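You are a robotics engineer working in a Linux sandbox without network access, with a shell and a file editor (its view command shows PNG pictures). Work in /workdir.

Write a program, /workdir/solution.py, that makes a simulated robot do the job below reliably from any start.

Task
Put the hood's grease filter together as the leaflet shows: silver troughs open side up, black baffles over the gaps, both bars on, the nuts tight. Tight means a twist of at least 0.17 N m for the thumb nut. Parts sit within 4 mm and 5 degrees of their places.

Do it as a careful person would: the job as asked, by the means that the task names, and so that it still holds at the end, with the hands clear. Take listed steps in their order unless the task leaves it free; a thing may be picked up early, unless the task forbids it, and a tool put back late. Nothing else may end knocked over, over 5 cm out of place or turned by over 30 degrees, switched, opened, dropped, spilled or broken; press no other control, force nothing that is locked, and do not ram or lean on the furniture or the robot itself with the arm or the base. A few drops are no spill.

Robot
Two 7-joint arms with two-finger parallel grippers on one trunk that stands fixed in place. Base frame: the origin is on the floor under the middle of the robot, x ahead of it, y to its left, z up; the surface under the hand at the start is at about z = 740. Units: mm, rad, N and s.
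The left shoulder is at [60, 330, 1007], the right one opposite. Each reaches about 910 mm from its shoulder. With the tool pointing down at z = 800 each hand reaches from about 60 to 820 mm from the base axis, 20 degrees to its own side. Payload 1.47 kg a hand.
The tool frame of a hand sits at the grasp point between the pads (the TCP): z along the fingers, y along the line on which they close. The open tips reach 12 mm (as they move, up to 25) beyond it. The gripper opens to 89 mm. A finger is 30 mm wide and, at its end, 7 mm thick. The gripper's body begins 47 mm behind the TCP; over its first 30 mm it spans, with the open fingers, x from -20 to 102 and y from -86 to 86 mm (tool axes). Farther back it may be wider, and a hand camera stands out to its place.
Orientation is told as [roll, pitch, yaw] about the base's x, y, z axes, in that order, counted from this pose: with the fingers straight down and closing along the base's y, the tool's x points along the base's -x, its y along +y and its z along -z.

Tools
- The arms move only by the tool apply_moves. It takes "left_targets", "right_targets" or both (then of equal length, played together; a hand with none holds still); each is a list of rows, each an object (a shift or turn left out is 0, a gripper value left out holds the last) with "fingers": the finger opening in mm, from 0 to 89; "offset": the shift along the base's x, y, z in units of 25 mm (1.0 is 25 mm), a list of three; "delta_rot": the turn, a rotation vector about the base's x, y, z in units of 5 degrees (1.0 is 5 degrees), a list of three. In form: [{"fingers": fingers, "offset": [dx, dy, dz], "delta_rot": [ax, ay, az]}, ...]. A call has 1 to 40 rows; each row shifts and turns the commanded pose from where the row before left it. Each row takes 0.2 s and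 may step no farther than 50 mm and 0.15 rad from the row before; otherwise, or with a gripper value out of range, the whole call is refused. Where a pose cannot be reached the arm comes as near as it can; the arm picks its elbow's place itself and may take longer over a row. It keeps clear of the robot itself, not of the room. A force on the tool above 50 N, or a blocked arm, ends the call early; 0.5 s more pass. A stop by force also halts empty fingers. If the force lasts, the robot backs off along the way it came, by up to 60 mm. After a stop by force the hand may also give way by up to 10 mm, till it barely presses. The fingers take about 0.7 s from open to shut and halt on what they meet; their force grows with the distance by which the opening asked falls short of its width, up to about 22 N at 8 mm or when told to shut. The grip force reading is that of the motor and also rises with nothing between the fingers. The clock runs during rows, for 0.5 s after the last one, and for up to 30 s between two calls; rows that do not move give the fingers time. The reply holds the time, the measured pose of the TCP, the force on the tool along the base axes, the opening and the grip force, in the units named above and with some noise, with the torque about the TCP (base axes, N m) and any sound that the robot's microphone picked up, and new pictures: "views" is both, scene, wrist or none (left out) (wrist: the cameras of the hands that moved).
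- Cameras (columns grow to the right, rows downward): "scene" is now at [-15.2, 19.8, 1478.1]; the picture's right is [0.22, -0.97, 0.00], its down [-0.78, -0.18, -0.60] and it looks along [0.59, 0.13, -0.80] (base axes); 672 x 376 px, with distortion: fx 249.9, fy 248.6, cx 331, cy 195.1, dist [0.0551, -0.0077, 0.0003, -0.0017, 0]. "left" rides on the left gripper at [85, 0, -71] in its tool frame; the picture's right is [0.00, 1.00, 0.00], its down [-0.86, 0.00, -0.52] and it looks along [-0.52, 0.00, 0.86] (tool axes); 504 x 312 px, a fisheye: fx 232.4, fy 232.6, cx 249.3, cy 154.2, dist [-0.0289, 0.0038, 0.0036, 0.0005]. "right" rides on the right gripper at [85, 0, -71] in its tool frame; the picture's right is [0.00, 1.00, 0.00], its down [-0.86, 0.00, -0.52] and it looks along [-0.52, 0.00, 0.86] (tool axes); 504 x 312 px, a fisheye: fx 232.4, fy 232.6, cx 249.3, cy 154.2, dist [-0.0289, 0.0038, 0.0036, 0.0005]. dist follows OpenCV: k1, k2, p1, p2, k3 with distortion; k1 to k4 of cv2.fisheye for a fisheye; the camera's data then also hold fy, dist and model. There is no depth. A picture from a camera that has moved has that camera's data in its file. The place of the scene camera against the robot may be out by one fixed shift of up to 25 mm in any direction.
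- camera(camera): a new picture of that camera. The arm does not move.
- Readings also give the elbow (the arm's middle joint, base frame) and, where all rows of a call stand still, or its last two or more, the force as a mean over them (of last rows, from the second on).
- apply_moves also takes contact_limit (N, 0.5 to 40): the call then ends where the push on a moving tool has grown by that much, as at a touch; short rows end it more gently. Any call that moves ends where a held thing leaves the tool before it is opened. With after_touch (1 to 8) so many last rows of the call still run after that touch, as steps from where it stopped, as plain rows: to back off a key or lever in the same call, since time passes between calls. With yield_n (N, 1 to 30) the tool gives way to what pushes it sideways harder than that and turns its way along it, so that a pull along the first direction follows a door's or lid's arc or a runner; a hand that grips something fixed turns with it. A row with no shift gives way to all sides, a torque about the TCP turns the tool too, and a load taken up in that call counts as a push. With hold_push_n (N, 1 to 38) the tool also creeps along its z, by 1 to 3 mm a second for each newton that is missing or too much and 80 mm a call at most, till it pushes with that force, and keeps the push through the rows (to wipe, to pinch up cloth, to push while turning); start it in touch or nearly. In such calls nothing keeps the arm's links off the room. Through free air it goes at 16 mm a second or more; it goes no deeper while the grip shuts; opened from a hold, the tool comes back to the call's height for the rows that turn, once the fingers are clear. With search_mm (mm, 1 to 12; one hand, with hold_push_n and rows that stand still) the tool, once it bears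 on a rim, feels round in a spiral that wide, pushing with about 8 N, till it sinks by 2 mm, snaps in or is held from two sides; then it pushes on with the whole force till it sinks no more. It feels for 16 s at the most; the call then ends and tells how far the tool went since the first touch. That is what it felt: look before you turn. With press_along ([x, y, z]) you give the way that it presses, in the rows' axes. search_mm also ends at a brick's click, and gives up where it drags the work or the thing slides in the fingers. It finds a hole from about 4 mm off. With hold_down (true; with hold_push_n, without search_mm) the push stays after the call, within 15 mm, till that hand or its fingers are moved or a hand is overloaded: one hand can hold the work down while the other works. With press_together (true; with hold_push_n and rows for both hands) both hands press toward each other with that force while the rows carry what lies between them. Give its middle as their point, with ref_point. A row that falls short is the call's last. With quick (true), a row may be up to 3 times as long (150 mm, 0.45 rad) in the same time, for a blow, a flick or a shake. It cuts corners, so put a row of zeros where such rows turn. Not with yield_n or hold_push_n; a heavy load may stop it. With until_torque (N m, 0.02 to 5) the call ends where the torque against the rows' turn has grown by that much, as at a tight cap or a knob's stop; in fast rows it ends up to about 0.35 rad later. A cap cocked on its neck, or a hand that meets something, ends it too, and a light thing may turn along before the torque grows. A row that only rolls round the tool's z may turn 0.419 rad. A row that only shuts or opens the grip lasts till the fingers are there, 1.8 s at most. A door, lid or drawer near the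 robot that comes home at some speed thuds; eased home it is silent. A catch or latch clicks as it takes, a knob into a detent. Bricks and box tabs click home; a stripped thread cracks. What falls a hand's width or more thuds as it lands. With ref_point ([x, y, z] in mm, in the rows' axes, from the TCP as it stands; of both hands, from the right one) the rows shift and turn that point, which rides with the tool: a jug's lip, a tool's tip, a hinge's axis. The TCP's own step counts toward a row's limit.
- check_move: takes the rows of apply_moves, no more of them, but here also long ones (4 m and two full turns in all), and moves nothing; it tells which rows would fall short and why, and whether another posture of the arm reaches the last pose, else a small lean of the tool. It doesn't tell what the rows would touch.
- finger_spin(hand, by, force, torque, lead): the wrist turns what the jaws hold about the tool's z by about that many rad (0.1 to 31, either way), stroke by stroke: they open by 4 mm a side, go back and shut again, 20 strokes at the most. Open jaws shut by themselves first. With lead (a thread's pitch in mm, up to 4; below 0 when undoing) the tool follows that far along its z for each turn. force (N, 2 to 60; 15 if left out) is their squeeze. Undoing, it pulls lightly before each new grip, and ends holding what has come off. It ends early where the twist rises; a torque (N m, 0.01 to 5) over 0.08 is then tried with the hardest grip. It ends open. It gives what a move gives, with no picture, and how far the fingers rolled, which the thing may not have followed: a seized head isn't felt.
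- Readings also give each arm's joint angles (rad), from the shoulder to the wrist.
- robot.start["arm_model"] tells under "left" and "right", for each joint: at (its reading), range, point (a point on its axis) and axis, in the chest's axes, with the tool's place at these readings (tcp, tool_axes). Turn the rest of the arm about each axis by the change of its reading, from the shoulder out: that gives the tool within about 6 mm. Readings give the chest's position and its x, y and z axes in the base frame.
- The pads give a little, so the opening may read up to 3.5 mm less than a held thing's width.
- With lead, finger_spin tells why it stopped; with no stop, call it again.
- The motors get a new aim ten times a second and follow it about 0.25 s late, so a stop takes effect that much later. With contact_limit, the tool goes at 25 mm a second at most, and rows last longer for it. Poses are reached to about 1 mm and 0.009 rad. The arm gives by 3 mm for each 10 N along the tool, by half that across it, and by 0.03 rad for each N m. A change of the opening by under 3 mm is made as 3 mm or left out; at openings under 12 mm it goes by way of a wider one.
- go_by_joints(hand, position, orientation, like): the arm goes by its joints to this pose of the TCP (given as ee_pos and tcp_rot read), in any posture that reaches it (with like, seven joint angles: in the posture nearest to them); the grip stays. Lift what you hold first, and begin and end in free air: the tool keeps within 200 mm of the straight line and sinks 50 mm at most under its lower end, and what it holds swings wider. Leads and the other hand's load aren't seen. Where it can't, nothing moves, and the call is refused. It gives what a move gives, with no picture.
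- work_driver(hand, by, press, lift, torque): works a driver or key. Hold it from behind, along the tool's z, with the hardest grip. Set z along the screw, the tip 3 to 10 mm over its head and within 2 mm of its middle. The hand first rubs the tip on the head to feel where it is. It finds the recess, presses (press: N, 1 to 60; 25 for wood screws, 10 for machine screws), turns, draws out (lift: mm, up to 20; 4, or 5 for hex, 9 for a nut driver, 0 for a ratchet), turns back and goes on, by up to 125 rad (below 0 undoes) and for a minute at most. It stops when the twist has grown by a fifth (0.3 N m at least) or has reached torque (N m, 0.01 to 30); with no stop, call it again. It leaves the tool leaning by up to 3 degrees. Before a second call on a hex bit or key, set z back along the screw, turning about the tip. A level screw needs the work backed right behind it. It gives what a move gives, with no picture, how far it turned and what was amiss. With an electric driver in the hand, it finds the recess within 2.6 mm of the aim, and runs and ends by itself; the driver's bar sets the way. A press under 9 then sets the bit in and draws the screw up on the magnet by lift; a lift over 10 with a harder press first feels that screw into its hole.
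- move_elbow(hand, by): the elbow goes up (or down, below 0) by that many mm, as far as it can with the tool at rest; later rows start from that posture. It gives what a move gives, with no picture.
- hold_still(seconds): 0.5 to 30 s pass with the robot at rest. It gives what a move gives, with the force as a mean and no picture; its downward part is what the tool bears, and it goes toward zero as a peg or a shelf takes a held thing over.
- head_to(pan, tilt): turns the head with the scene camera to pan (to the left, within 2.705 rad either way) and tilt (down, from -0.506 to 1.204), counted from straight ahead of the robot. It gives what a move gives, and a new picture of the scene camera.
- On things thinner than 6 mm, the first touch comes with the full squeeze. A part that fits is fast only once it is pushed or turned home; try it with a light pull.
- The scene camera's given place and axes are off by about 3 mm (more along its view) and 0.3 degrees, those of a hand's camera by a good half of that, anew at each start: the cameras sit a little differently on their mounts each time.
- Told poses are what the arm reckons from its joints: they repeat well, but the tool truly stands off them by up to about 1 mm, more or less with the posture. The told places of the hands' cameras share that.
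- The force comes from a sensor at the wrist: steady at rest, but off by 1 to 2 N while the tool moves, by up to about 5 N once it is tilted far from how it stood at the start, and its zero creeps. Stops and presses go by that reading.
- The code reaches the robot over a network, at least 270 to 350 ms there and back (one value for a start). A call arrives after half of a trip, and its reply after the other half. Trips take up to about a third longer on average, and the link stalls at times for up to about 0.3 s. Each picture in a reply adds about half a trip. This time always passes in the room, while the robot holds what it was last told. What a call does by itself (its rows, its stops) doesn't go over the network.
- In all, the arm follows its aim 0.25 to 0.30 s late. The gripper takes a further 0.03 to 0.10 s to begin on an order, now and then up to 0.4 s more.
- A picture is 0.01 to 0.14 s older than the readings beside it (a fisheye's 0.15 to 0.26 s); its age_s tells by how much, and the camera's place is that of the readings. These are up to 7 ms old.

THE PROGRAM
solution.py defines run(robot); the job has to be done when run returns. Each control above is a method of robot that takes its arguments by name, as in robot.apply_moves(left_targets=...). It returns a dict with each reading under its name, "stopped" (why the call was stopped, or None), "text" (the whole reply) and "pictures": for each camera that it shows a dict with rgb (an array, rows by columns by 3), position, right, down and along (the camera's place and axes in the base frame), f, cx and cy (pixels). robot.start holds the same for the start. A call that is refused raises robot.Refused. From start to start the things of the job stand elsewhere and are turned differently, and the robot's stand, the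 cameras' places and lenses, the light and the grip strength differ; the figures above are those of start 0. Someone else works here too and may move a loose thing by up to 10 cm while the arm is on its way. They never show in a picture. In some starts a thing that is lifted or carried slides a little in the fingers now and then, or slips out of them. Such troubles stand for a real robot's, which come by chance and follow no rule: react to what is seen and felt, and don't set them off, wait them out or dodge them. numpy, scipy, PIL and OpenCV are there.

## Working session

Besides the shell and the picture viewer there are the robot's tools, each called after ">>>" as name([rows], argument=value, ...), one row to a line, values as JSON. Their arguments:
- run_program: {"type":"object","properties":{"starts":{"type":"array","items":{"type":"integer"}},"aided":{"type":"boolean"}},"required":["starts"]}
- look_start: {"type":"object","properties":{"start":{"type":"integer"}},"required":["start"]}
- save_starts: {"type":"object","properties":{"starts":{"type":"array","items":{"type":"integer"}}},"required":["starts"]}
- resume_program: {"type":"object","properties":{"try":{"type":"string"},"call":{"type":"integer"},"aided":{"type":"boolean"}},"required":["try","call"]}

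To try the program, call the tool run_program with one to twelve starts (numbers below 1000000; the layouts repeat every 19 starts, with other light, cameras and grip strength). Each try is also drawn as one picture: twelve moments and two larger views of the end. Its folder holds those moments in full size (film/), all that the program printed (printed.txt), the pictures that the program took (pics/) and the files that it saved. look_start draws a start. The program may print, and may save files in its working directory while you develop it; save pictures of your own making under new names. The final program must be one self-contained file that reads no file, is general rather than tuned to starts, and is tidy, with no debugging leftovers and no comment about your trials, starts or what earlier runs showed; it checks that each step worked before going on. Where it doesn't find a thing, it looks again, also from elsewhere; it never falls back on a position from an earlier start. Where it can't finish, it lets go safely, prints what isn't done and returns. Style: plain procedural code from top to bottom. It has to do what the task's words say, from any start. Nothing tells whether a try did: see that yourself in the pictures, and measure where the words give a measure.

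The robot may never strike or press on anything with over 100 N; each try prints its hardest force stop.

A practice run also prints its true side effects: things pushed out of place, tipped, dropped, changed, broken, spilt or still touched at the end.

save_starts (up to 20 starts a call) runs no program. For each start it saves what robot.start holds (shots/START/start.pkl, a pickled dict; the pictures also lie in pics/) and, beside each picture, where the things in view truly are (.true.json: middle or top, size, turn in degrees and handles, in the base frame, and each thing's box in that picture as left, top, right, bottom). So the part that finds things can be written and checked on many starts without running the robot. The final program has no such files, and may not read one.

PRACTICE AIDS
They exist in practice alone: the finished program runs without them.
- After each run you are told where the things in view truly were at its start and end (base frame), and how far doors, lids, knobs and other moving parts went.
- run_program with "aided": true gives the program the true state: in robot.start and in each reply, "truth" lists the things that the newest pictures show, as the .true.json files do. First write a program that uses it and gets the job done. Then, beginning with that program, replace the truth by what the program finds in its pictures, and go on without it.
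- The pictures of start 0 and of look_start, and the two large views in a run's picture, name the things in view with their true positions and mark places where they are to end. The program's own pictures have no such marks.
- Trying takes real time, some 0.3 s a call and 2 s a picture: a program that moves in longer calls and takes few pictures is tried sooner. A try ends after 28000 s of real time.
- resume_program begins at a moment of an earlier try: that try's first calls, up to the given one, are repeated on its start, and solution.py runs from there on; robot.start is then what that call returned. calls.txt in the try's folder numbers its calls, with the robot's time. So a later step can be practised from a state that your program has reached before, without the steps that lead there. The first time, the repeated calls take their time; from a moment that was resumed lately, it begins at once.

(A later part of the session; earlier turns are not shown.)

```bash
cd /workdir && cat src/30_* src/40_*
```

```text
# ---------------------------------------------------------------- pictures of the hand cameras

MOUNT = shift(85, 0, -71) @ turn(y=-31.1) @ turn(z=90)


def pixels(view, points):
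    """Fisheye projection of points in the camera's frame."""
    x, y, z = np.moveaxis(points, -1, 0)
    radius = np.hypot(x, y) + 1e-9
    angle = np.arctan2(radius, z)
    k, a2 = view.dist, np.minimum(angle, 1.4) ** 2
    scale = angle * (1 + a2 * (k[0] + a2 * (k[1] + a2 * (k[2] + a2 * k[3])))) / radius
    return np.stack([x * scale, y * scale], -1) * view.focal + view.centre


def project(view, points):
    return pixels(view, carry(inverse(view.camera), points))


def sample(image, places, mode=cv2.INTER_LINEAR):
    places = places.astype(np.float32)
    return cv2.remap(image, places[..., 0], places[..., 1], mode, borderMode=cv2.BORDER_REPLICATE)


def in_sight(view, places):
    return sample(view.open, places[None], cv2.INTER_NEAREST)[0] > 0


def make_view(picture, opening, mount_error, white=0.0):
    """A picture with its camera's pose, its tool's pose and the mask of what the gripper leaves open."""
    told = np.eye(4)
    told[:3] = np.stack([picture[key] for key in ("right", "down", "along", "position")], 1)
    told[:3, :3] = Rotation.from_matrix(told[:3, :3]).as_matrix()
    rgb = np.asarray(picture["rgb"])
    view = SimpleNamespace(told=told, camera=told @ mount_error, tool=told @ inverse(MOUNT), dist=picture["dist"],
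                           focal=np.array([picture["f"], picture["fy"]]), centre=np.array([picture["cx"], picture["cy"]]),
                           log=cv2.GaussianBlur(np.log(rgb.astype(np.float32) + 20), (0, 0), 0.6) - white)
    view.rgb = rgb  #DBG
    height, width = rgb.shape[:2]
    rows, columns = np.mgrid[:height, :width]
    shut = (np.hypot(columns - width / 2, rows - height / 2) > width / 2 - 4) | (rows > height - 20)
    shut = shut.astype(np.uint8)
    shut[[0, -1]] = shut[:, [0, -1]] = 1
    for hull in finger_hulls(opening):
        outline = pixels(view, carry(inverse(MOUNT @ mount_error), hull))
        cv2.fillConvexPoly(shut, cv2.convexHull(np.round(outline).astype(np.int32)), 1)
    view.open = 1 - cv2.dilate(shut, np.ones((7, 7), np.uint8))
    return view


def white_of(views):
    """The camera's colour cast, from the bright and least coloured parts of its pictures."""
    shades = np.vstack([view.log[view.open > 0][::20] for view in views])
    shades = shades[shades[:, 0] > np.median(shades[:, 0])]
    shades = shades - shades[:, 1:2]
    return np.median(shades[shades[:, 0] <= np.median(shades[:, 0])], 0)


def wood_of(log):
    return log[..., 0] - log[..., 1]


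def brass_of(log):
    return log[..., 1] - log[..., 2] - 1.6 * wood_of(log)


# ---------------------------------------------------------------- fitting a shape to the edges in pictures

def visible_edges(view, kind, pose, others):
    """The part's edge points that this view shows, and where in the picture."""
    edges = edges_from(kind, (inverse(pose) @ view.camera)[:3, 3])
    points = carry(pose, edges[:, :3])
    places = project(view, points)
    keep = in_sight(view, places)
    for other in others:
        if keep.any() and apart(other.pose, pose) < 300:
            local = inverse(other.pose)
            keep[keep] = ~blocked(carry(local, points[keep]), (local @ view.camera)[:3, 3], other.boxes)
    return edges[keep], places[keep]


def edge_profiles(view, kind, pose, others, reach):
    """Across each visible edge point: the picture's edges nearby, and how the point moves with the pose."""
    edges, places = visible_edges(view, kind, pose, others)
    if len(edges) < 4:
        return None
    points = edges[:, :3]
    to_camera = inverse(view.camera) @ pose
    slopes = np.stack([pixels(view, carry(to_camera, points + step)) - places for step in 0.1 * np.eye(3)], -1) / 0.1
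    along = unit(np.einsum("nij,nj->ni", slopes, edges[:, 3:]))
    across = along[:, ::-1] * (1, -1)
    pull = np.einsum("ni,nij->nj", across, slopes)
    steps = np.arange(-reach - 1, reach + 1.1, 0.5)
    strip = sum(sample(view.log, places[:, None] + steps[:, None] * across[:, None] + k * along[:, None],
                       cv2.INTER_CUBIC) for k in (-1.5, 0, 1.5)) / 3
    contrast = np.sqrt(((strip[:, 2:] - strip[:, :-2]) ** 2).mean(2))
    before, middle, after = contrast[:, :-2], contrast[:, 1:-1], contrast[:, 2:]
    peak = (middle > before) & (middle >= after)
    offset = steps[2:-2] + peak * 0.25 * (before - after) / np.minimum(before - 2 * middle + after, -1e-9)
    return SimpleNamespace(offset=offset, strength=peak * middle ** 2 / (middle ** 2 + 0.04 ** 2),
                           motion=np.hstack([pull, np.radians(np.cross(points, pull))]))


def all_profiles(views, kind, pose, others, reach):
    found = [p for p in (edge_profiles(view, kind, pose, others, reach) for view in views) if p]
    return SimpleNamespace(**{key: np.vstack([vars(p)[key] for p in found]) for key in vars(found[0])}) if found else None


def attraction(profiles, moved, blur):
    """For each edge point: how far off the picture's edge lies, its weight, and how well they agree."""
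    miss = profiles.offset - moved[:, None]
    match = profiles.strength * np.exp(-miss ** 2 / (2 * blur ** 2))
    total = match.sum(1)
    return (match * miss).sum(1) / (total + 1e-9), total / (total + 0.15), match.max(1)


def best_jump(profiles, freedom, reach):
    """The change of pose, among many tried, that lays the most edge points on edges."""
    blur = np.exp(-np.arange(-8, 9) ** 2 / (2 * 2.6 ** 2)).astype(np.float32)
    table = cv2.filter2D(profiles.strength.astype(np.float32), -1, blur[None], borderType=cv2.BORDER_CONSTANT)
    table = np.pad(np.minimum(table, 1), ((0, 0), (1, 1)), constant_values=0.15)
    random = np.random.default_rng(0)
    rows = np.arange(0, len(table), 1 + len(table) // 500)
    best = np.zeros((1, 6))
    for spread in (1.0, 0.5, 0.25, 0.12):
        tries = np.vstack([best, np.repeat(best, 800 // len(best), 0) + random.normal(size=(800, 6)) * freedom * spread])
        columns = np.clip(np.round(2 * (tries @ profiles.motion[rows].T + reach) + 1), 0, table.shape[1] - 1)
        merit = table[rows, columns.astype(int)].mean(1) - 0.003 * ((tries / freedom) ** 2).sum(1)
        best = tries[np.argsort(-merit)[:8]]
    return best[0]


def fit(kind, pose, views, freedom, others=(), reach=10):
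    """The pose near the given one that matches the pictures best, with the share of edges that agree.

    freedom gives the expected error along and about the part's own axes (mm, degrees)."""
    freedom = np.maximum(np.array(freedom, float), 1e-4)
    profiles = all_profiles(views, kind, pose, others, reach)
    if profiles is None:
        return pose, 0.0
    change = best_jump(profiles, freedom, reach)
    for blurs in ((1.6, 1.6, 1.2, 1.2), (1.0, 1.0, 0.8, 0.8)):
        profiles = all_profiles(views, kind, pose @ nudge(change), others, 4)
        if profiles is None:
            return pose, 0.0
        step = np.zeros(6)
        for blur in blurs:
            miss, weight, _ = attraction(profiles, profiles.motion @ step, blur)
            weighted = profiles.motion.T * weight * min(1.0, 60 / len(weight))
            step += np.linalg.solve(weighted @ profiles.motion + np.diag(freedom ** -2),
                                    weighted @ miss - (change + step) / freedom ** 2)
        change = change + step
    return pose @ nudge(change), float(attraction(profiles, profiles.motion @ step, 1.0)[2].mean())


def calibrate(views, frame):
    """How the camera sits on its mount, from views of the frame with the wrist turned differently."""
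    freedom = np.array([5, 5, 0.1, 0.05, 0.05, 2] + [2.5, 2.5, 3] + [0.17] * 3)
    seen = [fit("frame", frame, [view], (4, 4, 3, 0, 0, 0.7), reach=14)[0] for view in views]
    matrix = np.vstack([np.hstack([frame[:3, :2], -view.told[:3, :3]]) for view in views])
    first = np.linalg.lstsq(matrix, np.hstack([(pose - frame)[:3, 3] for pose in seen]), rcond=None)[0]
    change = np.r_[first[:2], 0, 0, 0, np.median([yaw_of(inverse(frame) @ pose) for pose in seen]), first[2:], 0, 0, 0]
    for blur in (2, 1.5, 1.2, 1, 1, 0.8):
        pose = frame @ nudge(change[:6])
        matrix, pull = np.diag(freedom ** -2), -change / freedom ** 2
        for view in views:
            view.camera = view.told @ nudge(change[6:])
            profiles = edge_profiles(view, "frame", pose, (), 5)
            local = inverse(pose) @ view.camera
            as_frame = [local @ nudge(-0.01 * step) @ inverse(local) for step in np.eye(6)]
            as_frame = np.array([np.r_[m[:3, 3], turn_of(m)] / 0.01 for m in as_frame])
            motion = np.hstack([profiles.motion, profiles.motion @ as_frame.T])
            miss, weight, _ = attraction(profiles, np.zeros(len(motion)), blur)
            matrix += 0.2 * (motion.T * weight) @ motion
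            pull += 0.2 * (motion.T * weight) @ miss
        change += np.linalg.solve(matrix, pull)
    return nudge(change[6:]), frame @ nudge(change[:6])
```

```bash
cd /workdir && cat src/50_* src/60_*
```

```text
# ---------------------------------------------------------------- searching pictures for the parts

CELL = 2.0


def grid_of(x_range, y_range):
    return np.dstack(np.meshgrid(np.arange(*x_range, CELL), np.arange(*y_range, CELL), indexing="ij"))


def overhead(views, grid, z):
    """The views laid onto a level plane: colour, and edges as complex numbers of twice their direction."""
    points = np.dstack([grid, np.full(grid.shape[:2], z)])
    edges, colour, total = 0, 0, 1e-6
    for view in views:
        places, distance = project(view, points), np.linalg.norm(points - view.camera[:3, 3], axis=2)
        weight = sample(view.open, places, cv2.INTER_NEAREST) * (250 * (view.camera[2, 3] - z) / distance ** 2) ** 2
        image = sample(view.log, places)
        along = cv2.Sobel(image, -1, 1, 0, scale=0.25) - 1j * cv2.Sobel(image, -1, 0, 1, scale=0.25)
        edges = edges + weight * (along ** 2).mean(2) / ((abs(along) ** 2).mean(2) + 0.06 ** 2)
        colour, total = colour + weight[..., None] * image, total + weight
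    return SimpleNamespace(grid=grid, z=z, edges=edges / (total + 0.03), seen=total > 0.03, log=colour / total[..., None])


def peaks(merit, spacing, least, count):
    """The cells of the best local maxima."""
    merit = merit.astype(np.float32)
    cells = np.argwhere((merit >= cv2.dilate(merit, np.ones((spacing, spacing), np.uint8))) & (merit > least))
    return sorted(map(tuple, cells), key=lambda cell: -merit[cell])[:count]


def sweep(maps, kind, height, count):
    """The poses at which the part's edges of this height lie best on the edges of the maps."""
    edges = SHAPES[kind].edges
    edges = edges[(np.abs(edges[:, 2] - height) < 1.5) & (edges[:, 5] == 0)]
    rows, columns = maps[0].edges.shape
    size = [fft.next_fast_len(n + 90) for n in (rows, columns)]
    spectra = [fft.fft2(cv2.GaussianBlur(m.edges.real, (0, 0), 0.7) + 1j * cv2.GaussianBlur(m.edges.imag, (0, 0), 0.7),
                        size).astype(np.complex64) for m in maps]
    best, choice = np.zeros((rows, columns)), np.zeros((rows, columns, 2))
    for yaw in np.arange(0, 180, 2.0):
        spin = np.exp(1j * np.radians(yaw))
        points = (edges[:, 0] + 1j * edges[:, 1]) * spin / CELL
        stencil = np.zeros(size, np.complex64)
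        np.add.at(stencil, (np.round(points.real).astype(int), np.round(points.imag).astype(int)),
                  ((edges[:, 3] + 1j * edges[:, 4]) * spin) ** 2 / len(edges))
        stencil = fft.fft2(stencil).conj()
        for plane, spectrum in zip(maps, spectra):
            merit = fft.ifft2(spectrum * stencil).real[:rows, :columns]
            choice[merit > best] = yaw, plane.z - height
            best = np.maximum(best, merit)
    return [(best[cell], shift(*maps[0].grid[cell], choice[cell][1]) @ turn(z=choice[cell][0]))
            for cell in peaks(best, 9, 0.15, count)]


def nearest(views, pose, count):
    return sorted(views, key=lambda view: apart(view.camera, pose))[:count]


def colours(views, pose, points):
    """The logarithms of red, green and blue at those points of a part that the views show."""
    found = []
    for view in views:
        places = project(view, carry(pose, points))
        found.append(sample(view.log, places[None])[0][in_sight(view, places)])
    return np.vstack(found)


def finish(views, kind, pose):
    """How far a long part's surface looks like wood, and how bright it is against its surroundings."""
    length, width, height = SHAPES[kind].size / 2
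    top = {"trough": 7, "baffle": 14, "bar": 5}[kind]
    start = 40 if kind == "bar" else 0
    inside = colours(views, pose, np.vstack([line((a * start, 5 * b, top), (a * (length - 18), 5 * b, top))[:, :3]
                                             for a, b in SIGNS]))
    around = colours(views, pose, np.vstack([line((0, b * (width + 15), 0), (a * length, b * (width + 15), 0))[:, :3]
                                             for a, b in SIGNS]))
    if min(len(inside), len(around)) < 10:
        return 1.0, 0.0
    return np.percentile(wood_of(inside), 75), np.median(inside[:, 0]) - np.percentile(around[:, 0], 70)


def footprint(part, margin=0.0):
    """The outline of a part from above."""
    length, width, height = SHAPES[part.kind].size
    corners = carry(part.pose, [(a * (length / 2 + margin), b * (width / 2 + margin), z)
                                for a, b in SIGNS for z in (0, height)])
    return cv2.convexHull(corners[:, :2].astype(np.float32))


def overlap(a, b, margin=0.0):
    return cv2.intersectConvexConvex(footprint(a, margin), footprint(b))[0] > 0


def identify(views, pose, freedom, others=()):
    """The trough or baffle near this pose: the black one shows its back and the silver one its inside."""
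    fits = {kind: fit(kind, pose, views, freedom, others) for kind in ("trough", "baffle")}
    form = max(fits, key=lambda kind: fits[kind][1])
    wood, brightness = finish(views, form, fits[form][0])
    kind = "trough" if brightness + 2 * (fits["trough"][1] - fits["baffle"][1]) > -0.7 else "baffle"
    return thing(kind, fits[kind][0], fits[kind][1] * (wood < 0.12))


def long_parts(views, maps):
    """Everything in the maps that may be a trough, a baffle or a bar."""
    found = []
    for merit, pose in sweep(maps[1:], "baffle", 14, 60):
        part = identify(nearest(views, pose, 4), pose, (5, 2, 4, 6, 1.5, 1))
        part.score += merit - 0.6
        found.append(part)
    for merit, pose in sweep(maps[:-1], "bar", 5, 12):
        near = nearest(views, pose, 4)
        pose, score = fit("bar", pose, near, (5, 2, 4, 2, 1, 1))
        found.append(thing("bar", pose, (score + merit - 0.6) * (finish(near, "bar", pose)[0] < 0.12)))
    return found


def brass_spots(maps):
    """Everything in the maps that may be a nut."""
    brass = np.array([cv2.blur(brass_of(m.log) * m.seen, (7, 7)) for m in maps])
    return [thing("nut", shift(*maps[0].grid[cell], maps[brass[(..., *cell)].argmax()].z - NUT_MIDDLE),
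                  min(3 * brass.max(0)[cell], 0.9)) for cell in peaks(brass.max(0), 11, 0.1, 25)]


def nut_middle(views, guess):
    """The point near the guess at which all views show a disc of brass, and how full that disc is."""
    points = np.stack(np.meshgrid(*[np.arange(-15.0, 16)] * 3), -1).reshape(31, -1, 3) + guess
    total = 0
    for view in views:
        radius = view.focal[0] * 11.5 / np.linalg.norm(view.camera[:3, 3] - guess)
        half = int(radius) + 1
        disc = (np.hypot(*np.mgrid[-half:half + 1, -half:half + 1]) < radius).astype(np.float32)
        brass = np.clip(brass_of(view.log) / 0.15, 0, 1) * view.open
        total = total + sample(cv2.filter2D(brass, -1, disc / disc.sum()), project(view, points))
    weight = np.maximum(total - 0.93 * total.max(), 1e-9)
    return (points * weight[..., None]).sum((0, 1)) / weight.sum(), total.max() / len(views)


def fit_nut(views, middle):
    """The pose of a nut that may stand, lean or lie in any direction."""
    starts = [shift(*middle) @ turn(z=360 * k / count) @ turn(y=tilt) @ shift(z=-NUT_MIDDLE)
              for tilt, count in ((0, 1), (25, 6), (48, 10), (90, 14), (140, 6), (180, 1)) for k in range(count)]
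    pose = max((fit("nut", start, views, (1, 1, 1, 12, 12, 0), reach=7) for start in starts), key=lambda result: result[1])[0]
    return fit("nut", pose, views, (1, 1, 1, 4, 4, 0), reach=5)[0]


def find_leaflet(views):
    """The leaflet leans back behind the work; it stands where the views agree on its print."""
    across = np.arange(-450, 550, 3.0)
    sheet = np.concatenate(np.meshgrid(0.0, across, np.arange(0, 240, 3.0)), 1).transpose(0, 2, 1)
    best = (0.0, shift(1100, 0, TABLE))
    for x in range(700, 1000, 5):
        prints, masks = [], []
        for view in views:
            places = project(view, carry(shift(x, 0, TABLE) @ turn(y=30), sheet))
            grey = sample(view.log, places).mean(2)
            masks.append(cv2.erode(sample(view.open, places, cv2.INTER_NEAREST), np.ones((7, 7))))
            prints.append((cv2.GaussianBlur(grey, (0, 0), 1) - cv2.GaussianBlur(grey, (0, 0), 4)) * masks[-1])
        power = np.square(prints).sum(0)
        shared, whole = (np.convolve(a.sum(1), np.ones(140), "same")
                         for a in (np.sum(prints, 0) ** 2 - power, power * (np.sum(masks, 0) - 1.0)))
        top = shared > 0.99 * shared.max()
        if shared.max() > best[0] * whole[top].mean():
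            best = shared.max() / whole[top].mean(), shift(x, across[top].mean(), TABLE)
    return thing("leaflet", best[1] @ turn(y=30), best[0], [((-3, -225, -20), (300, 225, 330))])


def find_boards(ground):
    """The wooden boards on which the parts lie."""
    wood = ((wood_of(ground.log) > 0.15) & (brass_of(ground.log) < 0.08) & ground.seen).astype(np.uint8)
    for operation, size in ((cv2.MORPH_OPEN, 3), (cv2.MORPH_CLOSE, 25), (cv2.MORPH_OPEN, 61)):
        wood = cv2.morphologyEx(wood, operation, cv2.getStructuringElement(cv2.MORPH_ELLIPSE, (size, size)))
    boards = []
    for outline in cv2.findContours(wood, cv2.RETR_EXTERNAL, cv2.CHAIN_APPROX_NONE)[0]:
        middle, (length, width), yaw = cv2.minAreaRect(ground.grid[outline[:, 0, 1], outline[:, 0, 0]].astype(np.float32))
        boards.append(thing("board", shift(*middle, TABLE) @ turn(z=yaw),
                            boxes=[((-length / 2, -width / 2, 0), (length / 2, width / 2, BOARD))]))
    return boards


def bare_spots(ground, margin):
    """The points of the map around which the table top is plain."""
    plain = ground.seen & (np.abs(wood_of(ground.log)) < 0.12) & (cv2.blur(np.abs(ground.edges), (3, 3)) < 0.28)
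    return cv2.distanceTransform(np.pad(plain, 1).astype(np.uint8), cv2.DIST_L2, 5)[1:-1, 1:-1] * CELL > margin


# ---------------------------------------------------------------- moving the arms

def tool_pose(job, hand):
    pose = shift(*job.reading[hand + "_ee_pos"])
    pose[:3, :3] = Rotation.from_euler("xyz", job.reading[hand + "_tcp_rot"]).as_matrix()
    return pose @ FINGERS_DOWN


def opening(job, hand):
    return job.reading[hand + "_gripper_width"]


def upright(x, y, z, yaw):
    """The tool's pose with its fingers straight down."""
    return shift(x, y, z) @ turn(z=yaw) @ FINGERS_DOWN


def lean_and_yaw(hand, tool):
    """A tool's orientation as a lean after a yaw, the yaw counted within the range of the wrist."""
    axis = np.cross(UP, -tool[:3, 2])
    lean = unit(axis) * np.degrees(np.arctan2(np.linalg.norm(axis), -tool[2, 2]))
    yaw = yaw_of(turn(*-lean) @ tool @ FINGERS_DOWN)
    return lean, SIDE[hand] * ((SIDE[hand] * yaw + 25) % 360 - 25)


def wrist_strain(hand, tool):
    """By how many degrees the yaw lies outside the middle of the wrist's range."""
    return max(0.0, abs(SIDE[hand] * lean_and_yaw(hand, tool)[1] - 135) - 90)


def facing(hand, pose):
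    """A long part's pose, taken from the end that suits the wrist."""
    return min(pose, pose @ turn(z=180), key=lambda way: wrist_strain(hand, way @ FINGERS_DOWN))


def shoulder(hand):
    return shift(60, 330 * SIDE[hand], 1007)


def stretch(hand, tool):
    """The distance from the shoulder to the wrist that this pose needs; the arm gives 649 mm."""
    to_shoulder = shoulder(hand)[:3, 3] - carry(tool, (0, 0, -247))
    along = to_shoulder @ tool[:3, 2]
    return float(np.hypot(along, np.linalg.norm(to_shoulder - along * tool[:3, 2]) - 76))


def leaned(job, hand, tool, pivot):
    """The pose leaned back about the pivot as little as needed to be in reach and clear of the leaflet."""
    axis = np.cross(unit((pivot - shoulder(hand)[:3, 3]) * (1, 1, 0)), UP)
    for angle in np.arange(0, 56, 1.5):
        pose = shift(*pivot) @ turn(*axis * angle) @ shift(*-pivot) @ tool
        if stretch(hand, pose) <= FULL_REACH and clearance(carry(pose, BODY), [job.leaflet]) > 12:
            return pose, angle
    return None, None


def aloft(tool):
    """The pose raised until all of the gripper is above everything that lies on the table."""
    return shift(z=max(0.0, TABLE + 63 - carry(tool, gripper_points(60))[:, 2].min())) @ tool


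def row(start, end):
    return {"offset": ((end[:3, 3] - start[:3, 3]) / 25).tolist(), "delta_rot": (turn_of(end @ inverse(start)) / 5).tolist()}


def rows_through(hand, poses, step, degrees=7.5):
    """Rows that lead the tool through the poses in straight lines."""
    rows = []
    for start, end in zip(poses, poses[1:]):
        (lean0, yaw0), (lean1, yaw1) = lean_and_yaw(hand, start), lean_and_yaw(hand, end)
        way = end[:3, 3] - start[:3, 3]
        count = int(max(np.linalg.norm(way) / step, (abs(yaw1 - yaw0) + np.linalg.norm(lean1 - lean0)) / degrees)) + 1
        between = [shift(*start[:3, 3] + s * way) @ turn(*lean0 + s * (lean1 - lean0))
                   @ turn(z=yaw0 + s * (yaw1 - yaw0)) @ FINGERS_DOWN for s in np.linspace(0, 1, count + 1)]
        rows += [row(a, b) for a, b in zip(between, between[1:])]
    return rows


def in_reach(job, hand, tool):
    rows = rows_through(hand, [aloft(tool_pose(job, hand)), aloft(tool), tool], 100, 20)
    return "every row is in reach" in job.robot.check_move(**{hand + "_targets": rows})


def play(job, hand, rows):
    """Run the rows through free air."""
    for first in range(0, len(rows), 40):
        job.reading = job.robot.apply_moves(**{hand + "_targets": rows[first:first + 40]})
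        if job.reading["stopped"]:
            raise Setback(f"the {hand} arm was stopped: {job.reading['stopped']}")


def feel(job, hand, way, limit, step=4.0):
    """Shift the tool slowly until it meets a push of so many newtons; tell whether it met one."""
    count = min(40, int(np.linalg.norm(way) / step) + 1)
    rows = [{"offset": (np.array(way) / count / 25).tolist()}] * count
    job.reading = job.robot.apply_moves(**{hand + "_targets": rows}, contact_limit=limit)
    return bool(job.reading["stopped"])


def lift(job, hand, height):
    count = int(height / 15) + 1
    play(job, hand, [{"offset": [0, 0, height / count / 25]}] * count)


def rise(job, hand):
    height = (aloft(tool_pose(job, hand)) - tool_pose(job, hand))[2, 3]
    if height > 2:
        lift(job, hand, height)


def set_fingers(job, hand, width):
    play(job, hand, [{"fingers": float(min(width, 89))}, {}])


def travel(job, hand, tool, fingers=None):
    """Go up and across to above the pose. One hand works at a time while the other waits at its side."""
    if job.hand not in (None, hand):
        park(job, job.hand)
    job.hand = hand
    rise(job, hand)
    rows = rows_through(hand, [tool_pose(job, hand), aloft(tool)], 30)
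    if fingers is not None:
        rows[0]["fingers"] = float(fingers)
        rows += [{}] * (3 - len(rows))
    play(job, hand, rows)


def park(job, hand):
    """Bring the arm to its side of the table, in a posture from which the wrist can turn both ways."""
    if hand == job.hand:
        travel(job, hand, upright(400, 400 * SIDE[hand], 1000, 90 * SIDE[hand]))
    job.reading = job.robot.go_by_joints(hand=hand, position=[400, 400 * SIDE[hand], 1000],
                                         orientation=[0, 0, SIDE[hand] * np.pi / 2], like=[-0.2, -0.3, 0, 2.2, 0, 1.1, -1.8])
    job.hand = None


def unwind(job, hand):
    """Roll the wrist back to the middle of its range."""
    angle = SIDE[hand] * np.degrees(-1.0 - job.reading[hand + "_joint angles"][6])
    count = int(abs(angle) / 8) + 1
    play(job, hand, [{"delta_rot": [0, 0, angle / count / 5]}] * count)


def look(job, hand):
    reply = job.robot.camera(camera=hand)
    job.seen_truth = reply.get("truth", [])  #DBG
    return make_view(reply["pictures"][hand], opening(job, hand), job.mount_error[hand], job.white[hand])


def look_from(job, hand, tools, target, fingers=None):
    """Views of the target from as near to these poses as the arm can come."""
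    views = []
    for tool in tools:
        tool = leaned(job, hand, tool, target[:3, 3])[0]
        if tool is not None:
            travel(job, hand, tool, None if views else fingers)
            views.append(look(job, hand))
    if not views:
        raise Setback("there is no place to look from")
    return views


def aim(job, hand, hold, goal):
    """Bring what rides at hold on the tool to the goal, taking out ever smaller shares of the arm's scatter."""
    for share in (1, 0.7, 0.4):
        rows = rows_through(hand, [tool_pose(job, hand), goal @ inverse(hold)], 15)
        play(job, hand, [{key: [share * value for value in values] for key, values in step.items()} for step in rows])
        error = inverse(goal) @ tool_pose(job, hand) @ hold
        if np.hypot(*error[:2, 3]) < 0.4 and np.linalg.norm(turn_of(error)) < 0.4:
            break
    dbg('   aim', share, show(error))  #DBG


def stir(job, hand):
    """Rub the held part in a small spiral on the edge that it has caught on, so that it slips in."""
    count = np.arange(37)
    path = 2 * np.minimum(count / 30, (36 - count) / 4).clip(0, 1) * np.exp(2j * np.pi * count / 9)
    rows = [{"offset": [step.real / 25, step.imag / 25, 0]} for step in np.diff(path)]
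    job.reading = job.robot.apply_moves(**{hand + "_targets": rows}, hold_push_n=3)
```

```bash
cd /workdir && cat src/70_* src/80_*
```

```text
# ---------------------------------------------------------------- knowing where things are

def seated(job):
    return [thing(kind, job.frame.pose @ PLACES[kind][number]) for kind, number in job.filled]


def everything(job, but=None):
    return [other for other in (job.frame, *seated(job), *job.loose) if other is not but]


def empty_places(job, kind):
    return [number for number in range(len(PLACES[kind])) if (kind, number) not in job.filled]


def same_thing(a, b):
    """Whether two findings rest on the same marks in the pictures."""
    if "frame" in (a.kind, b.kind) or (a.kind == "nut") != (b.kind == "nut"):
        return False
    if a.kind == "nut":
        return apart(a.pose, b.pose) < 20
    return abs(a.pose[:3, 0] @ b.pose[:3, 0]) > 0.985 and overlap(a, b, -8)


def doubts_about(job, part):
    return sum(apart(part.pose, pose) < 20 for pose in job.doubts)


def pick_out(job, found):
    """The most credible findings, as many of each kind as are not yet in the frame."""
    def credit(part):
        crossed = part.kind != "nut" and any(overlap(part, other, -2) for other in everything(job) if other.kind != "nut")
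        sunk = part.kind != "nut" and clearance(carry(part.pose, line((-85, 0, 10), (85, 0, 10))[:, :3]), [job.frame]) == 0
        return part.score - 0.25 * (crossed + sunk) - 0.1 * doubts_about(job, part)

    job.loose = []
    while True:
        found = [part for part in found if part.score > 0.3
                 and sum(other.kind == part.kind for other in job.loose) < len(empty_places(job, part.kind))
                 and not any(same_thing(part, other) for other in everything(job))]
        if not found:
            return
        job.loose.append(max(found, key=credit))


def survey(job, attempt):
    """Look over the whole table with both hands, from other points at each attempt."""
    ahead, aside = ((0, 0), (25, 45), (-30, -45))[attempt % 3]
    views = []
    for hand in sorted(SIDE, key=lambda hand: hand != job.hand):
        own = []
        for x, y in ((520, 480), (680, 390), (520, 260), (680, 130), (520, 0)):
            travel(job, hand, upright(x + ahead, (y + aside) * SIDE[hand], 950, 90 * SIDE[hand]), None if own else 89)
            own.append(look(job, hand))
        cast = white_of(own)
        job.white[hand] = job.white[hand] + cast
        for view in own:
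            view.log -= cast
        views += own
    take_stock(job, views)


def on_table(job, point):
    """Whether a point lies over the stretch of table in front of the leaflet."""
    x, y = point[:2] - job.leaflet.pose[:2, 3]
    return x > -560 and abs(y) < 600 and clearance(point[None], [job.leaflet]) > 5


def take_stock(job, views):
    grid = grid_of((150, 1000), (-680, 760))
    maps = [overhead(views, grid, TABLE + height) for height in (5, 14, 23, 32, 41)]
    job.leaflet = max(filter(None, (job.leaflet, find_leaflet(views))), key=lambda leaflet: leaflet.score)
    job.boards = find_boards(maps[0])
    job.bare = SimpleNamespace(grid=grid, mask=bare_spots(overhead(views, grid, TABLE), 28))
    frames = []
    for merit, pose in sweep(maps[2:3], "frame", 23, 6):
        if job.frame and pose[:3, 0] @ job.frame.pose[:3, 0] < 0:
            pose = pose @ turn(z=180)
        if on_table(job, pose[:3, 3]):
            pose, score = fit("frame", pose, nearest(views, pose, 4), (3, 3, 0, 0, 0, 1))
            frames.append(thing("frame", pose, score + merit))
    if not frames:
        raise Setback("the frame is not in sight")
    job.frame = max(frames, key=lambda frame: frame.score)
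    pick_out(job, [part for part in long_parts(views, maps) + brass_spots(maps[1:]) if on_table(job, part.pose[:3, 3])])
    dbg_stock(job, frames)  #DBG


def calibrate_cameras(job):
    for hand in sorted(SIDE, key=lambda hand: hand != job.hand):
        if hand not in job.calibrated:
            x, y = job.frame.pose[:2, 3]
            views = look_from(job, hand, [upright(min(x, 620), y, TABLE + 110, SIDE[hand] * yaw) for yaw in (60, 150, 240)],
                              job.frame.pose)
            mount_error, pose = calibrate(views, job.frame.pose)
            scores = [fit("frame", pose, [view], (0.3, 0.3, 0, 0, 0, 0.1))[1] for view in views]
            dbg('cal', hand, show(mount_error), show(pose), np.round(scores, 2))  #DBG
            if len(views) < 3 or min(scores) < 0.5:
                raise Setback("the frame is not where it was seen")
            job.mount_error[hand], job.frame.pose = mount_error, pose
            job.calibrated.add(hand)


def refit_frame(job, views, spread, in_front=()):
    others = everything(job, but=job.frame) + list(in_front)
    pose, score = fit("frame", job.frame.pose, views, (spread, spread, 0.4, 0.04, 0.04, spread / 3), others)
    dbg('   frame', show(pose), '%.2f' % score, err(job, 'frame', pose))  #DBG
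    if score < 0.5:
        raise Setback("the frame is not where it was seen")
    job.frame.pose = level(pose)
    return pose


def locate(kind, pose, views, freedom, others, span):
    """Fit a long part, also at points up to span along its length, where its sides look just the same."""
    first = fit(kind, pose, views, freedom, others)
    freedom = np.minimum(np.r_[5, freedom[1:]], (5, 1, 1, 1, 0.5, 0.5))
    slid = max((fit(kind, first[0] @ shift(way), views, freedom, others) for way in range(-span, span + 1, 12)),
               key=lambda result: result[1])
    return slid if slid[1] > first[1] + 0.03 else first


def settle(job, part, views):
    """Where a part lies nearly flat on the table or a board, take that for its exact height and tilt."""
    part.flat = False
    pitch = np.degrees(abs(part.pose[2, 0]))
    for floor in (TABLE, TABLE + BOARD):
        if (tilt_of(part.pose) < 12 if part.kind == "nut" else tilt_of(part.pose) < 8 and pitch < 2) and abs(part.pose[2, 3] - floor) < 3.5:
            start = level(shift(*carry(part.pose, (0, 0, 10))) @ turn(z=yaw_of(part.pose)), floor)
            part.pose = fit(part.kind, start, views, (1.5, 1, 0, 0, 0, 0.5), everything(job, but=part))[0]
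            part.flat = True


def examine(job, hand, part):
    """Look closely at a loose part and at its neighbours."""
    others = everything(job, but=part)
    if part.kind == "nut":
        middle = carry(part.pose, (0, 0, NUT_MIDDLE))
        views = look_from(job, hand, [upright(*middle + 83 * UP, SIDE[hand] * yaw) @ shift(-15) for yaw in (250, 150, 50)],
                          shift(*middle), 89)
        middle, part.score = nut_middle(views, nut_middle(views, middle)[0])
        part.pose = fit_nut(views, middle)
    else:
        above = facing(hand, level(part.pose, part.pose[2, 3])) @ FINGERS_DOWN
        views = look_from(job, hand, [above @ shift(*offset) for offset in ((-60, -30, -100), (0, 0, -125), (30, 35, -75))],
                          part.pose, 89)
        starts = [part.pose @ shift(z=8) @ turn(x=roll) @ shift(z=-8) for roll in (0, 18, -18)]
        pose = max((fit(part.kind, start, views, (6, 3, 3, 6, 1.5, 1.5), others) for start in starts), key=lambda result: result[1])[0]
        part.pose, part.score = locate(part.kind, pose, views, (3, 1, 1, 3, 0.7, 0.7), others, 96)
        if part.kind != "bar":
            part.score *= identify(views, part.pose, (1, 1, 1, 1, 0.5, 0.5), others).kind == part.kind
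    dbg('examine', hand, part.kind, show(part.pose), '%.2f' % part.score, err(job, part.kind, part.pose))  #DBG
    if part.score < 0.55:
        job.doubts.append(part.pose)
        raise Setback(f"the {part.kind} is not where it was seen")
    settle(job, part, views)
    for other in job.loose:
        if other is not part and overlap(part, other, 45):
            if other.kind == "nut":
                middle, score = nut_middle(views, carry(other.pose, (0, 0, NUT_MIDDLE)))
                pose = shift(*middle - NUT_MIDDLE * UP)
            else:
                pose, score = fit(other.kind, other.pose, views, (5, 2, 2, 3, 0.7, 1), everything(job, but=other))
            if score > 0.6:
                other.pose = pose


def look_at_frame(job, spread):
    hand = min(SIDE, key=lambda hand: apart(shoulder(hand), job.frame.pose) - 60 * (hand == job.hand))
    above = facing(hand, job.frame.pose) @ FINGERS_DOWN
    views = look_from(job, hand, [above @ shift(x, y, -120) for x, y in ((30, 45), (-70, -45))], job.frame.pose, 89)
    refit_frame(job, views, spread)
    return views


def check_seat(job, kind, number, views):
    """Make sure that a part sits in its place."""
    place = job.frame.pose @ PLACES[kind][number]
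    others = [other for other in everything(job) if other.kind != kind or apart(other.pose, place) > 1]
    pose, score = fit(kind, place, views, (1, 1, 2, 2, 2, 0) if kind == "nut" else (1.5, 1.5, 1.5, 1, 0.5, 0.7), others)
    error = inverse(place) @ pose
    dbg('   seat', kind, number, show(error), '%.2f' % score)  #DBG
    if score < 0.5 or np.linalg.norm(error[:3, 3]) > 3.2 or tilt_of(error) > 4.5:
        job.filled.remove((kind, number))
        raise Setback(f"a {kind} does not sit in its place")


# ---------------------------------------------------------------- taking parts and setting them down

# The width between the pads, the height of the pinch on the part, how far the fingertips reach past
# it at best and at least, the pinch's offset along the part, and the height from which it is lowered.
HANDLING = {kind: SimpleNamespace(width=width, height=height, depth=depth, least=least, along=along, hover=hover)
            for kind, (width, height, depth, least, along, hover) in {
                "trough": (30, 10, 7.5, -4, -15, 24), "baffle": (31, 8, 5.5, -4.2, -15, 18),
                "bar": (11.5, 15, 7.5, -1, 0, 19), "nut": (24.8, NUT_MIDDLE, 4.8, 2, 0, 13),
                "frame": (23, 17, 6, 0, 0, 0)}.items()}


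def usual_hold(kind):
    """A part's pose in the tool's frame when it is held for fitting."""
    how = HANDLING[kind]
    return shift(how.along, 0, how.height - how.depth + fingertip(how.width)) @ FINGERS_DOWN


def righting_pitch(hold):
    """The pitch at which the tool comes nearest to holding the part upright, and the tilt that is left."""
    needed = np.degrees(np.arctan2(hold[0, 2], -hold[2, 2]))
    pitch = float(np.clip(needed, -25, 55))
    return pitch, abs(needed - pitch)


def pinches(job, part):
    """The ways to pinch a part: the pose between the pads, the width there, and a cost that is 0 for the usual way."""
    how = HANDLING[part.kind]
    if part.kind == "nut":
        middle = shift(*carry(part.pose, (0, 0, NUT_MIDDLE)))
        if tilt_of(part.pose) < 12 or tilt_of(part.pose) > 168:
            yaws = np.arange(0, 360, 30 if part.flat else 60)
        else:
            yaws = np.degrees(np.arctan2(part.pose[1, 2], part.pose[0, 2])) + np.array([0, 180])
        ways = [(0, 0)] if part.flat else [(pitch, x) for pitch in range(-25, 56, 10) for x in (-8, -4, 0, 4, 8)]
        return [(middle @ turn(z=yaw) @ FINGERS_DOWN @ turn(y=pitch) @ shift(x), how.width, (abs(pitch) + abs(x)) / 25)
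                for yaw in yaws for pitch, x in ways]
    if part.kind == "frame":
        ways = [(shift(132.6 * a, 0, how.height) @ turn(z=90), 4.7) for a in (1, -1)]
        ways += [(shift(24 * a, 88.5 * b, how.height), how.width) for a, b in SIGNS]
        ways += [(place @ shift(z=15), 11.5) for place in PLACES["bar"] if not empty_places(job, "nut")]
        ways = [(part.pose @ local, width) for local, width in ways]
        return [(pose @ turn(z=flip) @ FINGERS_DOWN, width, (pose[0, 3] + 4 * abs(pose[1, 3] - part.pose[1, 3])) / 50)
                for pose, width in ways for flip in (0, 180)]
    walls = [(0, how.width, 0)] + [(14.5 * side, 1, 4) for side in (1, -1) if part.kind == "trough"]
    return [(part.pose @ turn(z=flip) @ shift(along, across, how.height) @ FINGERS_DOWN, width, cost + abs(along - how.along) / 20)
            for flip in (0, 180) for along in ((-12, 0, 12) if part.kind == "bar" else range(-75, 76, 15))
            for across, width, cost in walls]


def grip_at(job, part, pinch, width):
    """The deepest grip at this pinch that keeps off the ground, with the opening that leaves the most room."""
    how = HANDLING[part.kind]
    askew = abs(pinch[:3, 1] @ part.pose[:3, 2]) * width / 2
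    around = everything(job) + [job.leaflet]
    for depth in np.arange(how.depth, how.least + askew, -0.7):
        tool = pinch @ shift(z=depth - fingertip(width))
        options = []
        for gap in (13, 9, 6):
            points = carry(tool, gripper_points(width + gap))
            swept = np.vstack([points, carry(tool, gripper_points(width))])
            if min(swept[:, 2].min() - TABLE, clearance(swept, job.boards)) > 1.3:
                options.append((min(clearance(points, around), 5), width + gap))
        if options and max(options)[0] > 1.5:
            room, wide = max(options)
            return SimpleNamespace(tool=tool, width=width, wide=wide, shallow=how.depth - depth + askew, room=room)
    return None


def plan_grip(job, hand, part):
    """The best grip that the hand can reach. It is exact if the part can be fitted straight from it."""
    grips = []
    for pinch, width, cost in pinches(job, part):
        tool, lean = leaned(job, hand, pinch @ shift(z=-20), pinch[:3, 3])
        grip = None if tool is None else grip_at(job, part, tool @ shift(z=20), width)
        if grip:
            grip.exact = part.flat and cost == 0 and lean == 0 and grip.shallow < 1.5
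            grip.cost = cost + lean / 5 + grip.shallow / 2 - 1.5 * grip.room + wrist_strain(hand, grip.tool) / 25 - 3 * grip.exact
            if part.kind == "nut":
                hold = inverse(grip.tool) @ part.pose
                pitch, tilt = righting_pitch(hold)
                points = np.vstack([carry(hold, (0, 0, NUT_MIDDLE)), gripper_points(width)])
                heights = carry(FINGERS_DOWN @ turn(y=pitch), points)[:, 2]
                grip.cost += tilt / 4 + abs(pitch) / 25 + max(0.0, heights[0] - NUT_MIDDLE - heights[1:].min()) / 2
            grips.append(grip)
    return next((grip for grip in sorted(grips, key=lambda grip: grip.cost)[:25] if in_reach(job, hand, grip.tool)), None)


def close_on(job, hand, part, grip):
    """Come in along the fingers, check that the part is still there, and shut them on it."""
    before = grip.tool @ shift(z=-32)
    travel(job, hand, grip.tool @ shift(z=-55), grip.wide)
    view = look(job, hand)
    if part.kind == "nut":
        pose, score = fit("nut", part.pose, [view], (1, 1, 1, 2, 2, 0))
    else:
        pose, score = locate(part.kind, part.pose, [view], (2, 1.5, 0.5, 0.5, 0.3, 0.7), everything(job, but=part), 48)
    dbg('   grip', show(grip.tool @ FINGERS_DOWN), 'w%.0f/%.0f room %.1f shallow %.1f exact %d cost %.1f' % (grip.width, grip.wide, grip.room, grip.shallow, grip.exact, grip.cost), 'seen %.2f %.1f' % (score, apart(pose, part.pose)))  #DBG
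    if score < 0.4 or apart(pose, part.pose) > 5:
        raise Setback(f"the {part.kind} is no longer where it was")
    tips = shift(z=20)
    aim(job, hand, tips, before @ tips)
    feel(job, hand, (grip.tool - before)[:3, 3], 4)
    if np.linalg.norm((tool_pose(job, hand) - grip.tool)[:3, 3]) > 3.5:
        job.doubts.append(part.pose)
        raise Setback(f"the fingers met something on their way to the {part.kind}")
    set_fingers(job, hand, 0)
    dbg('   shut', info(job, hand))  #DBG
    if not -4 < opening(job, hand) - grip.width < 4 + grip.shallow:
        job.doubts.append(part.pose)
        raise Setback(f"the fingers did not get hold of the {part.kind}")


def take(job, hand, part, grip):
    close_on(job, hand, part, grip)
    job.loose = [other for other in job.loose if other is not part]
    job.held = SimpleNamespace(kind=part.kind, hold=inverse(grip.tool) @ part.pose, grip=grip)
    rise(job, hand)
    if not holding(job):
        raise Setback(f"the {part.kind} slipped out of the fingers")


def holding(job):
    return job.held is not None and opening(job, job.hand) > job.held.grip.width - 4.5


def release(job, width):
    job.held = None
    set_fingers(job, job.hand, width)
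    rise(job, job.hand)


def free_spots(job, next_hand, keep_free):
    """Poses of the tool at which the held part rests on bare table, the nearest to the frame first."""
    hand, held = job.hand, job.held
    pitch = righting_pitch(held.hold)[0]
    half = SHAPES[held.kind].size[0] / 2 * (held.kind != "nut")
    spine = carry(held.hold, [(x, 0, 8) for x in np.linspace(-half, half, 19)])
    around = everything(job) + job.boards + list(keep_free)
    spots = job.frame.pose[:2, 3] + np.mgrid[-340:-60:20, -400:401:25].reshape(2, -1).T
    for spot in sorted(spots, key=lambda spot: np.linalg.norm((spot - job.frame.pose[:2, 3]) * (3, 1))):
        for yaw in (90, 135, 180, 225, 270, 45) if held.kind == "nut" else (90,):
            tool = upright(0, 0, 0, SIDE[hand] * yaw) @ turn(y=pitch)
            tool = shift(*spot - carry(tool, spine[9])[:2], TABLE - carry(tool, gripper_points(25))[:, 2].min()) @ tool
            points = carry(tool, spine) * (1, 1, 0) + (TABLE + 5) * UP
            cells = np.clip((points[:, :2] - job.bare.grid[0, 0]) / CELL, 0, np.array(job.bare.mask.shape) - 1).astype(int)
            if (job.bare.mask[tuple(cells.T)].all() and on_table(job, points[9]) and clearance(points, around, 48) >= 48
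                    and clearance(carry(tool, gripper_points(50)), around) > 10
                    and 250 < stretch(hand, tool) < EASY_REACH and apart(shoulder(next_hand), shift(*spot)) < 640):
                yield tool


def set_down(job, next_hand, keep_free=()):
    """Put the held part upright on the table within reach of the next hand, or else back where it lay."""
    hand, held = job.hand, job.held
    spots = islice(free_spots(job, next_hand, keep_free), 30)
    tool = next((tool for tool in spots if in_reach(job, hand, tool)), held.grip.tool)
    travel(job, hand, tool)
    touched = feel(job, hand, (tool - tool_pose(job, hand))[:3, 3] - 4 * UP, 3)
    above = (tool_pose(job, hand) - tool)[2, 3]
    dbg('   down', show(tool @ FINGERS_DOWN), 'above %.1f' % above, touched)  #DBG
    if not holding(job) or not touched or above > 18:
        raise Setback(f"the {held.kind} could not be set down")
    middle = carry(tool @ held.hold, (0, 0, 8))
    job.loose.append(thing(held.kind, shift(*middle[:2], TABLE) @ turn(z=yaw_of(tool @ held.hold))))
    release(job, held.grip.width + (24 if held.kind == "nut" else 13))


def let_go(job):
    """Leave the working hand empty and clear of the table."""
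    if holding(job):
        set_down(job, job.hand)
    elif job.hand:
        release(job, opening(job, job.hand) + 7)
```

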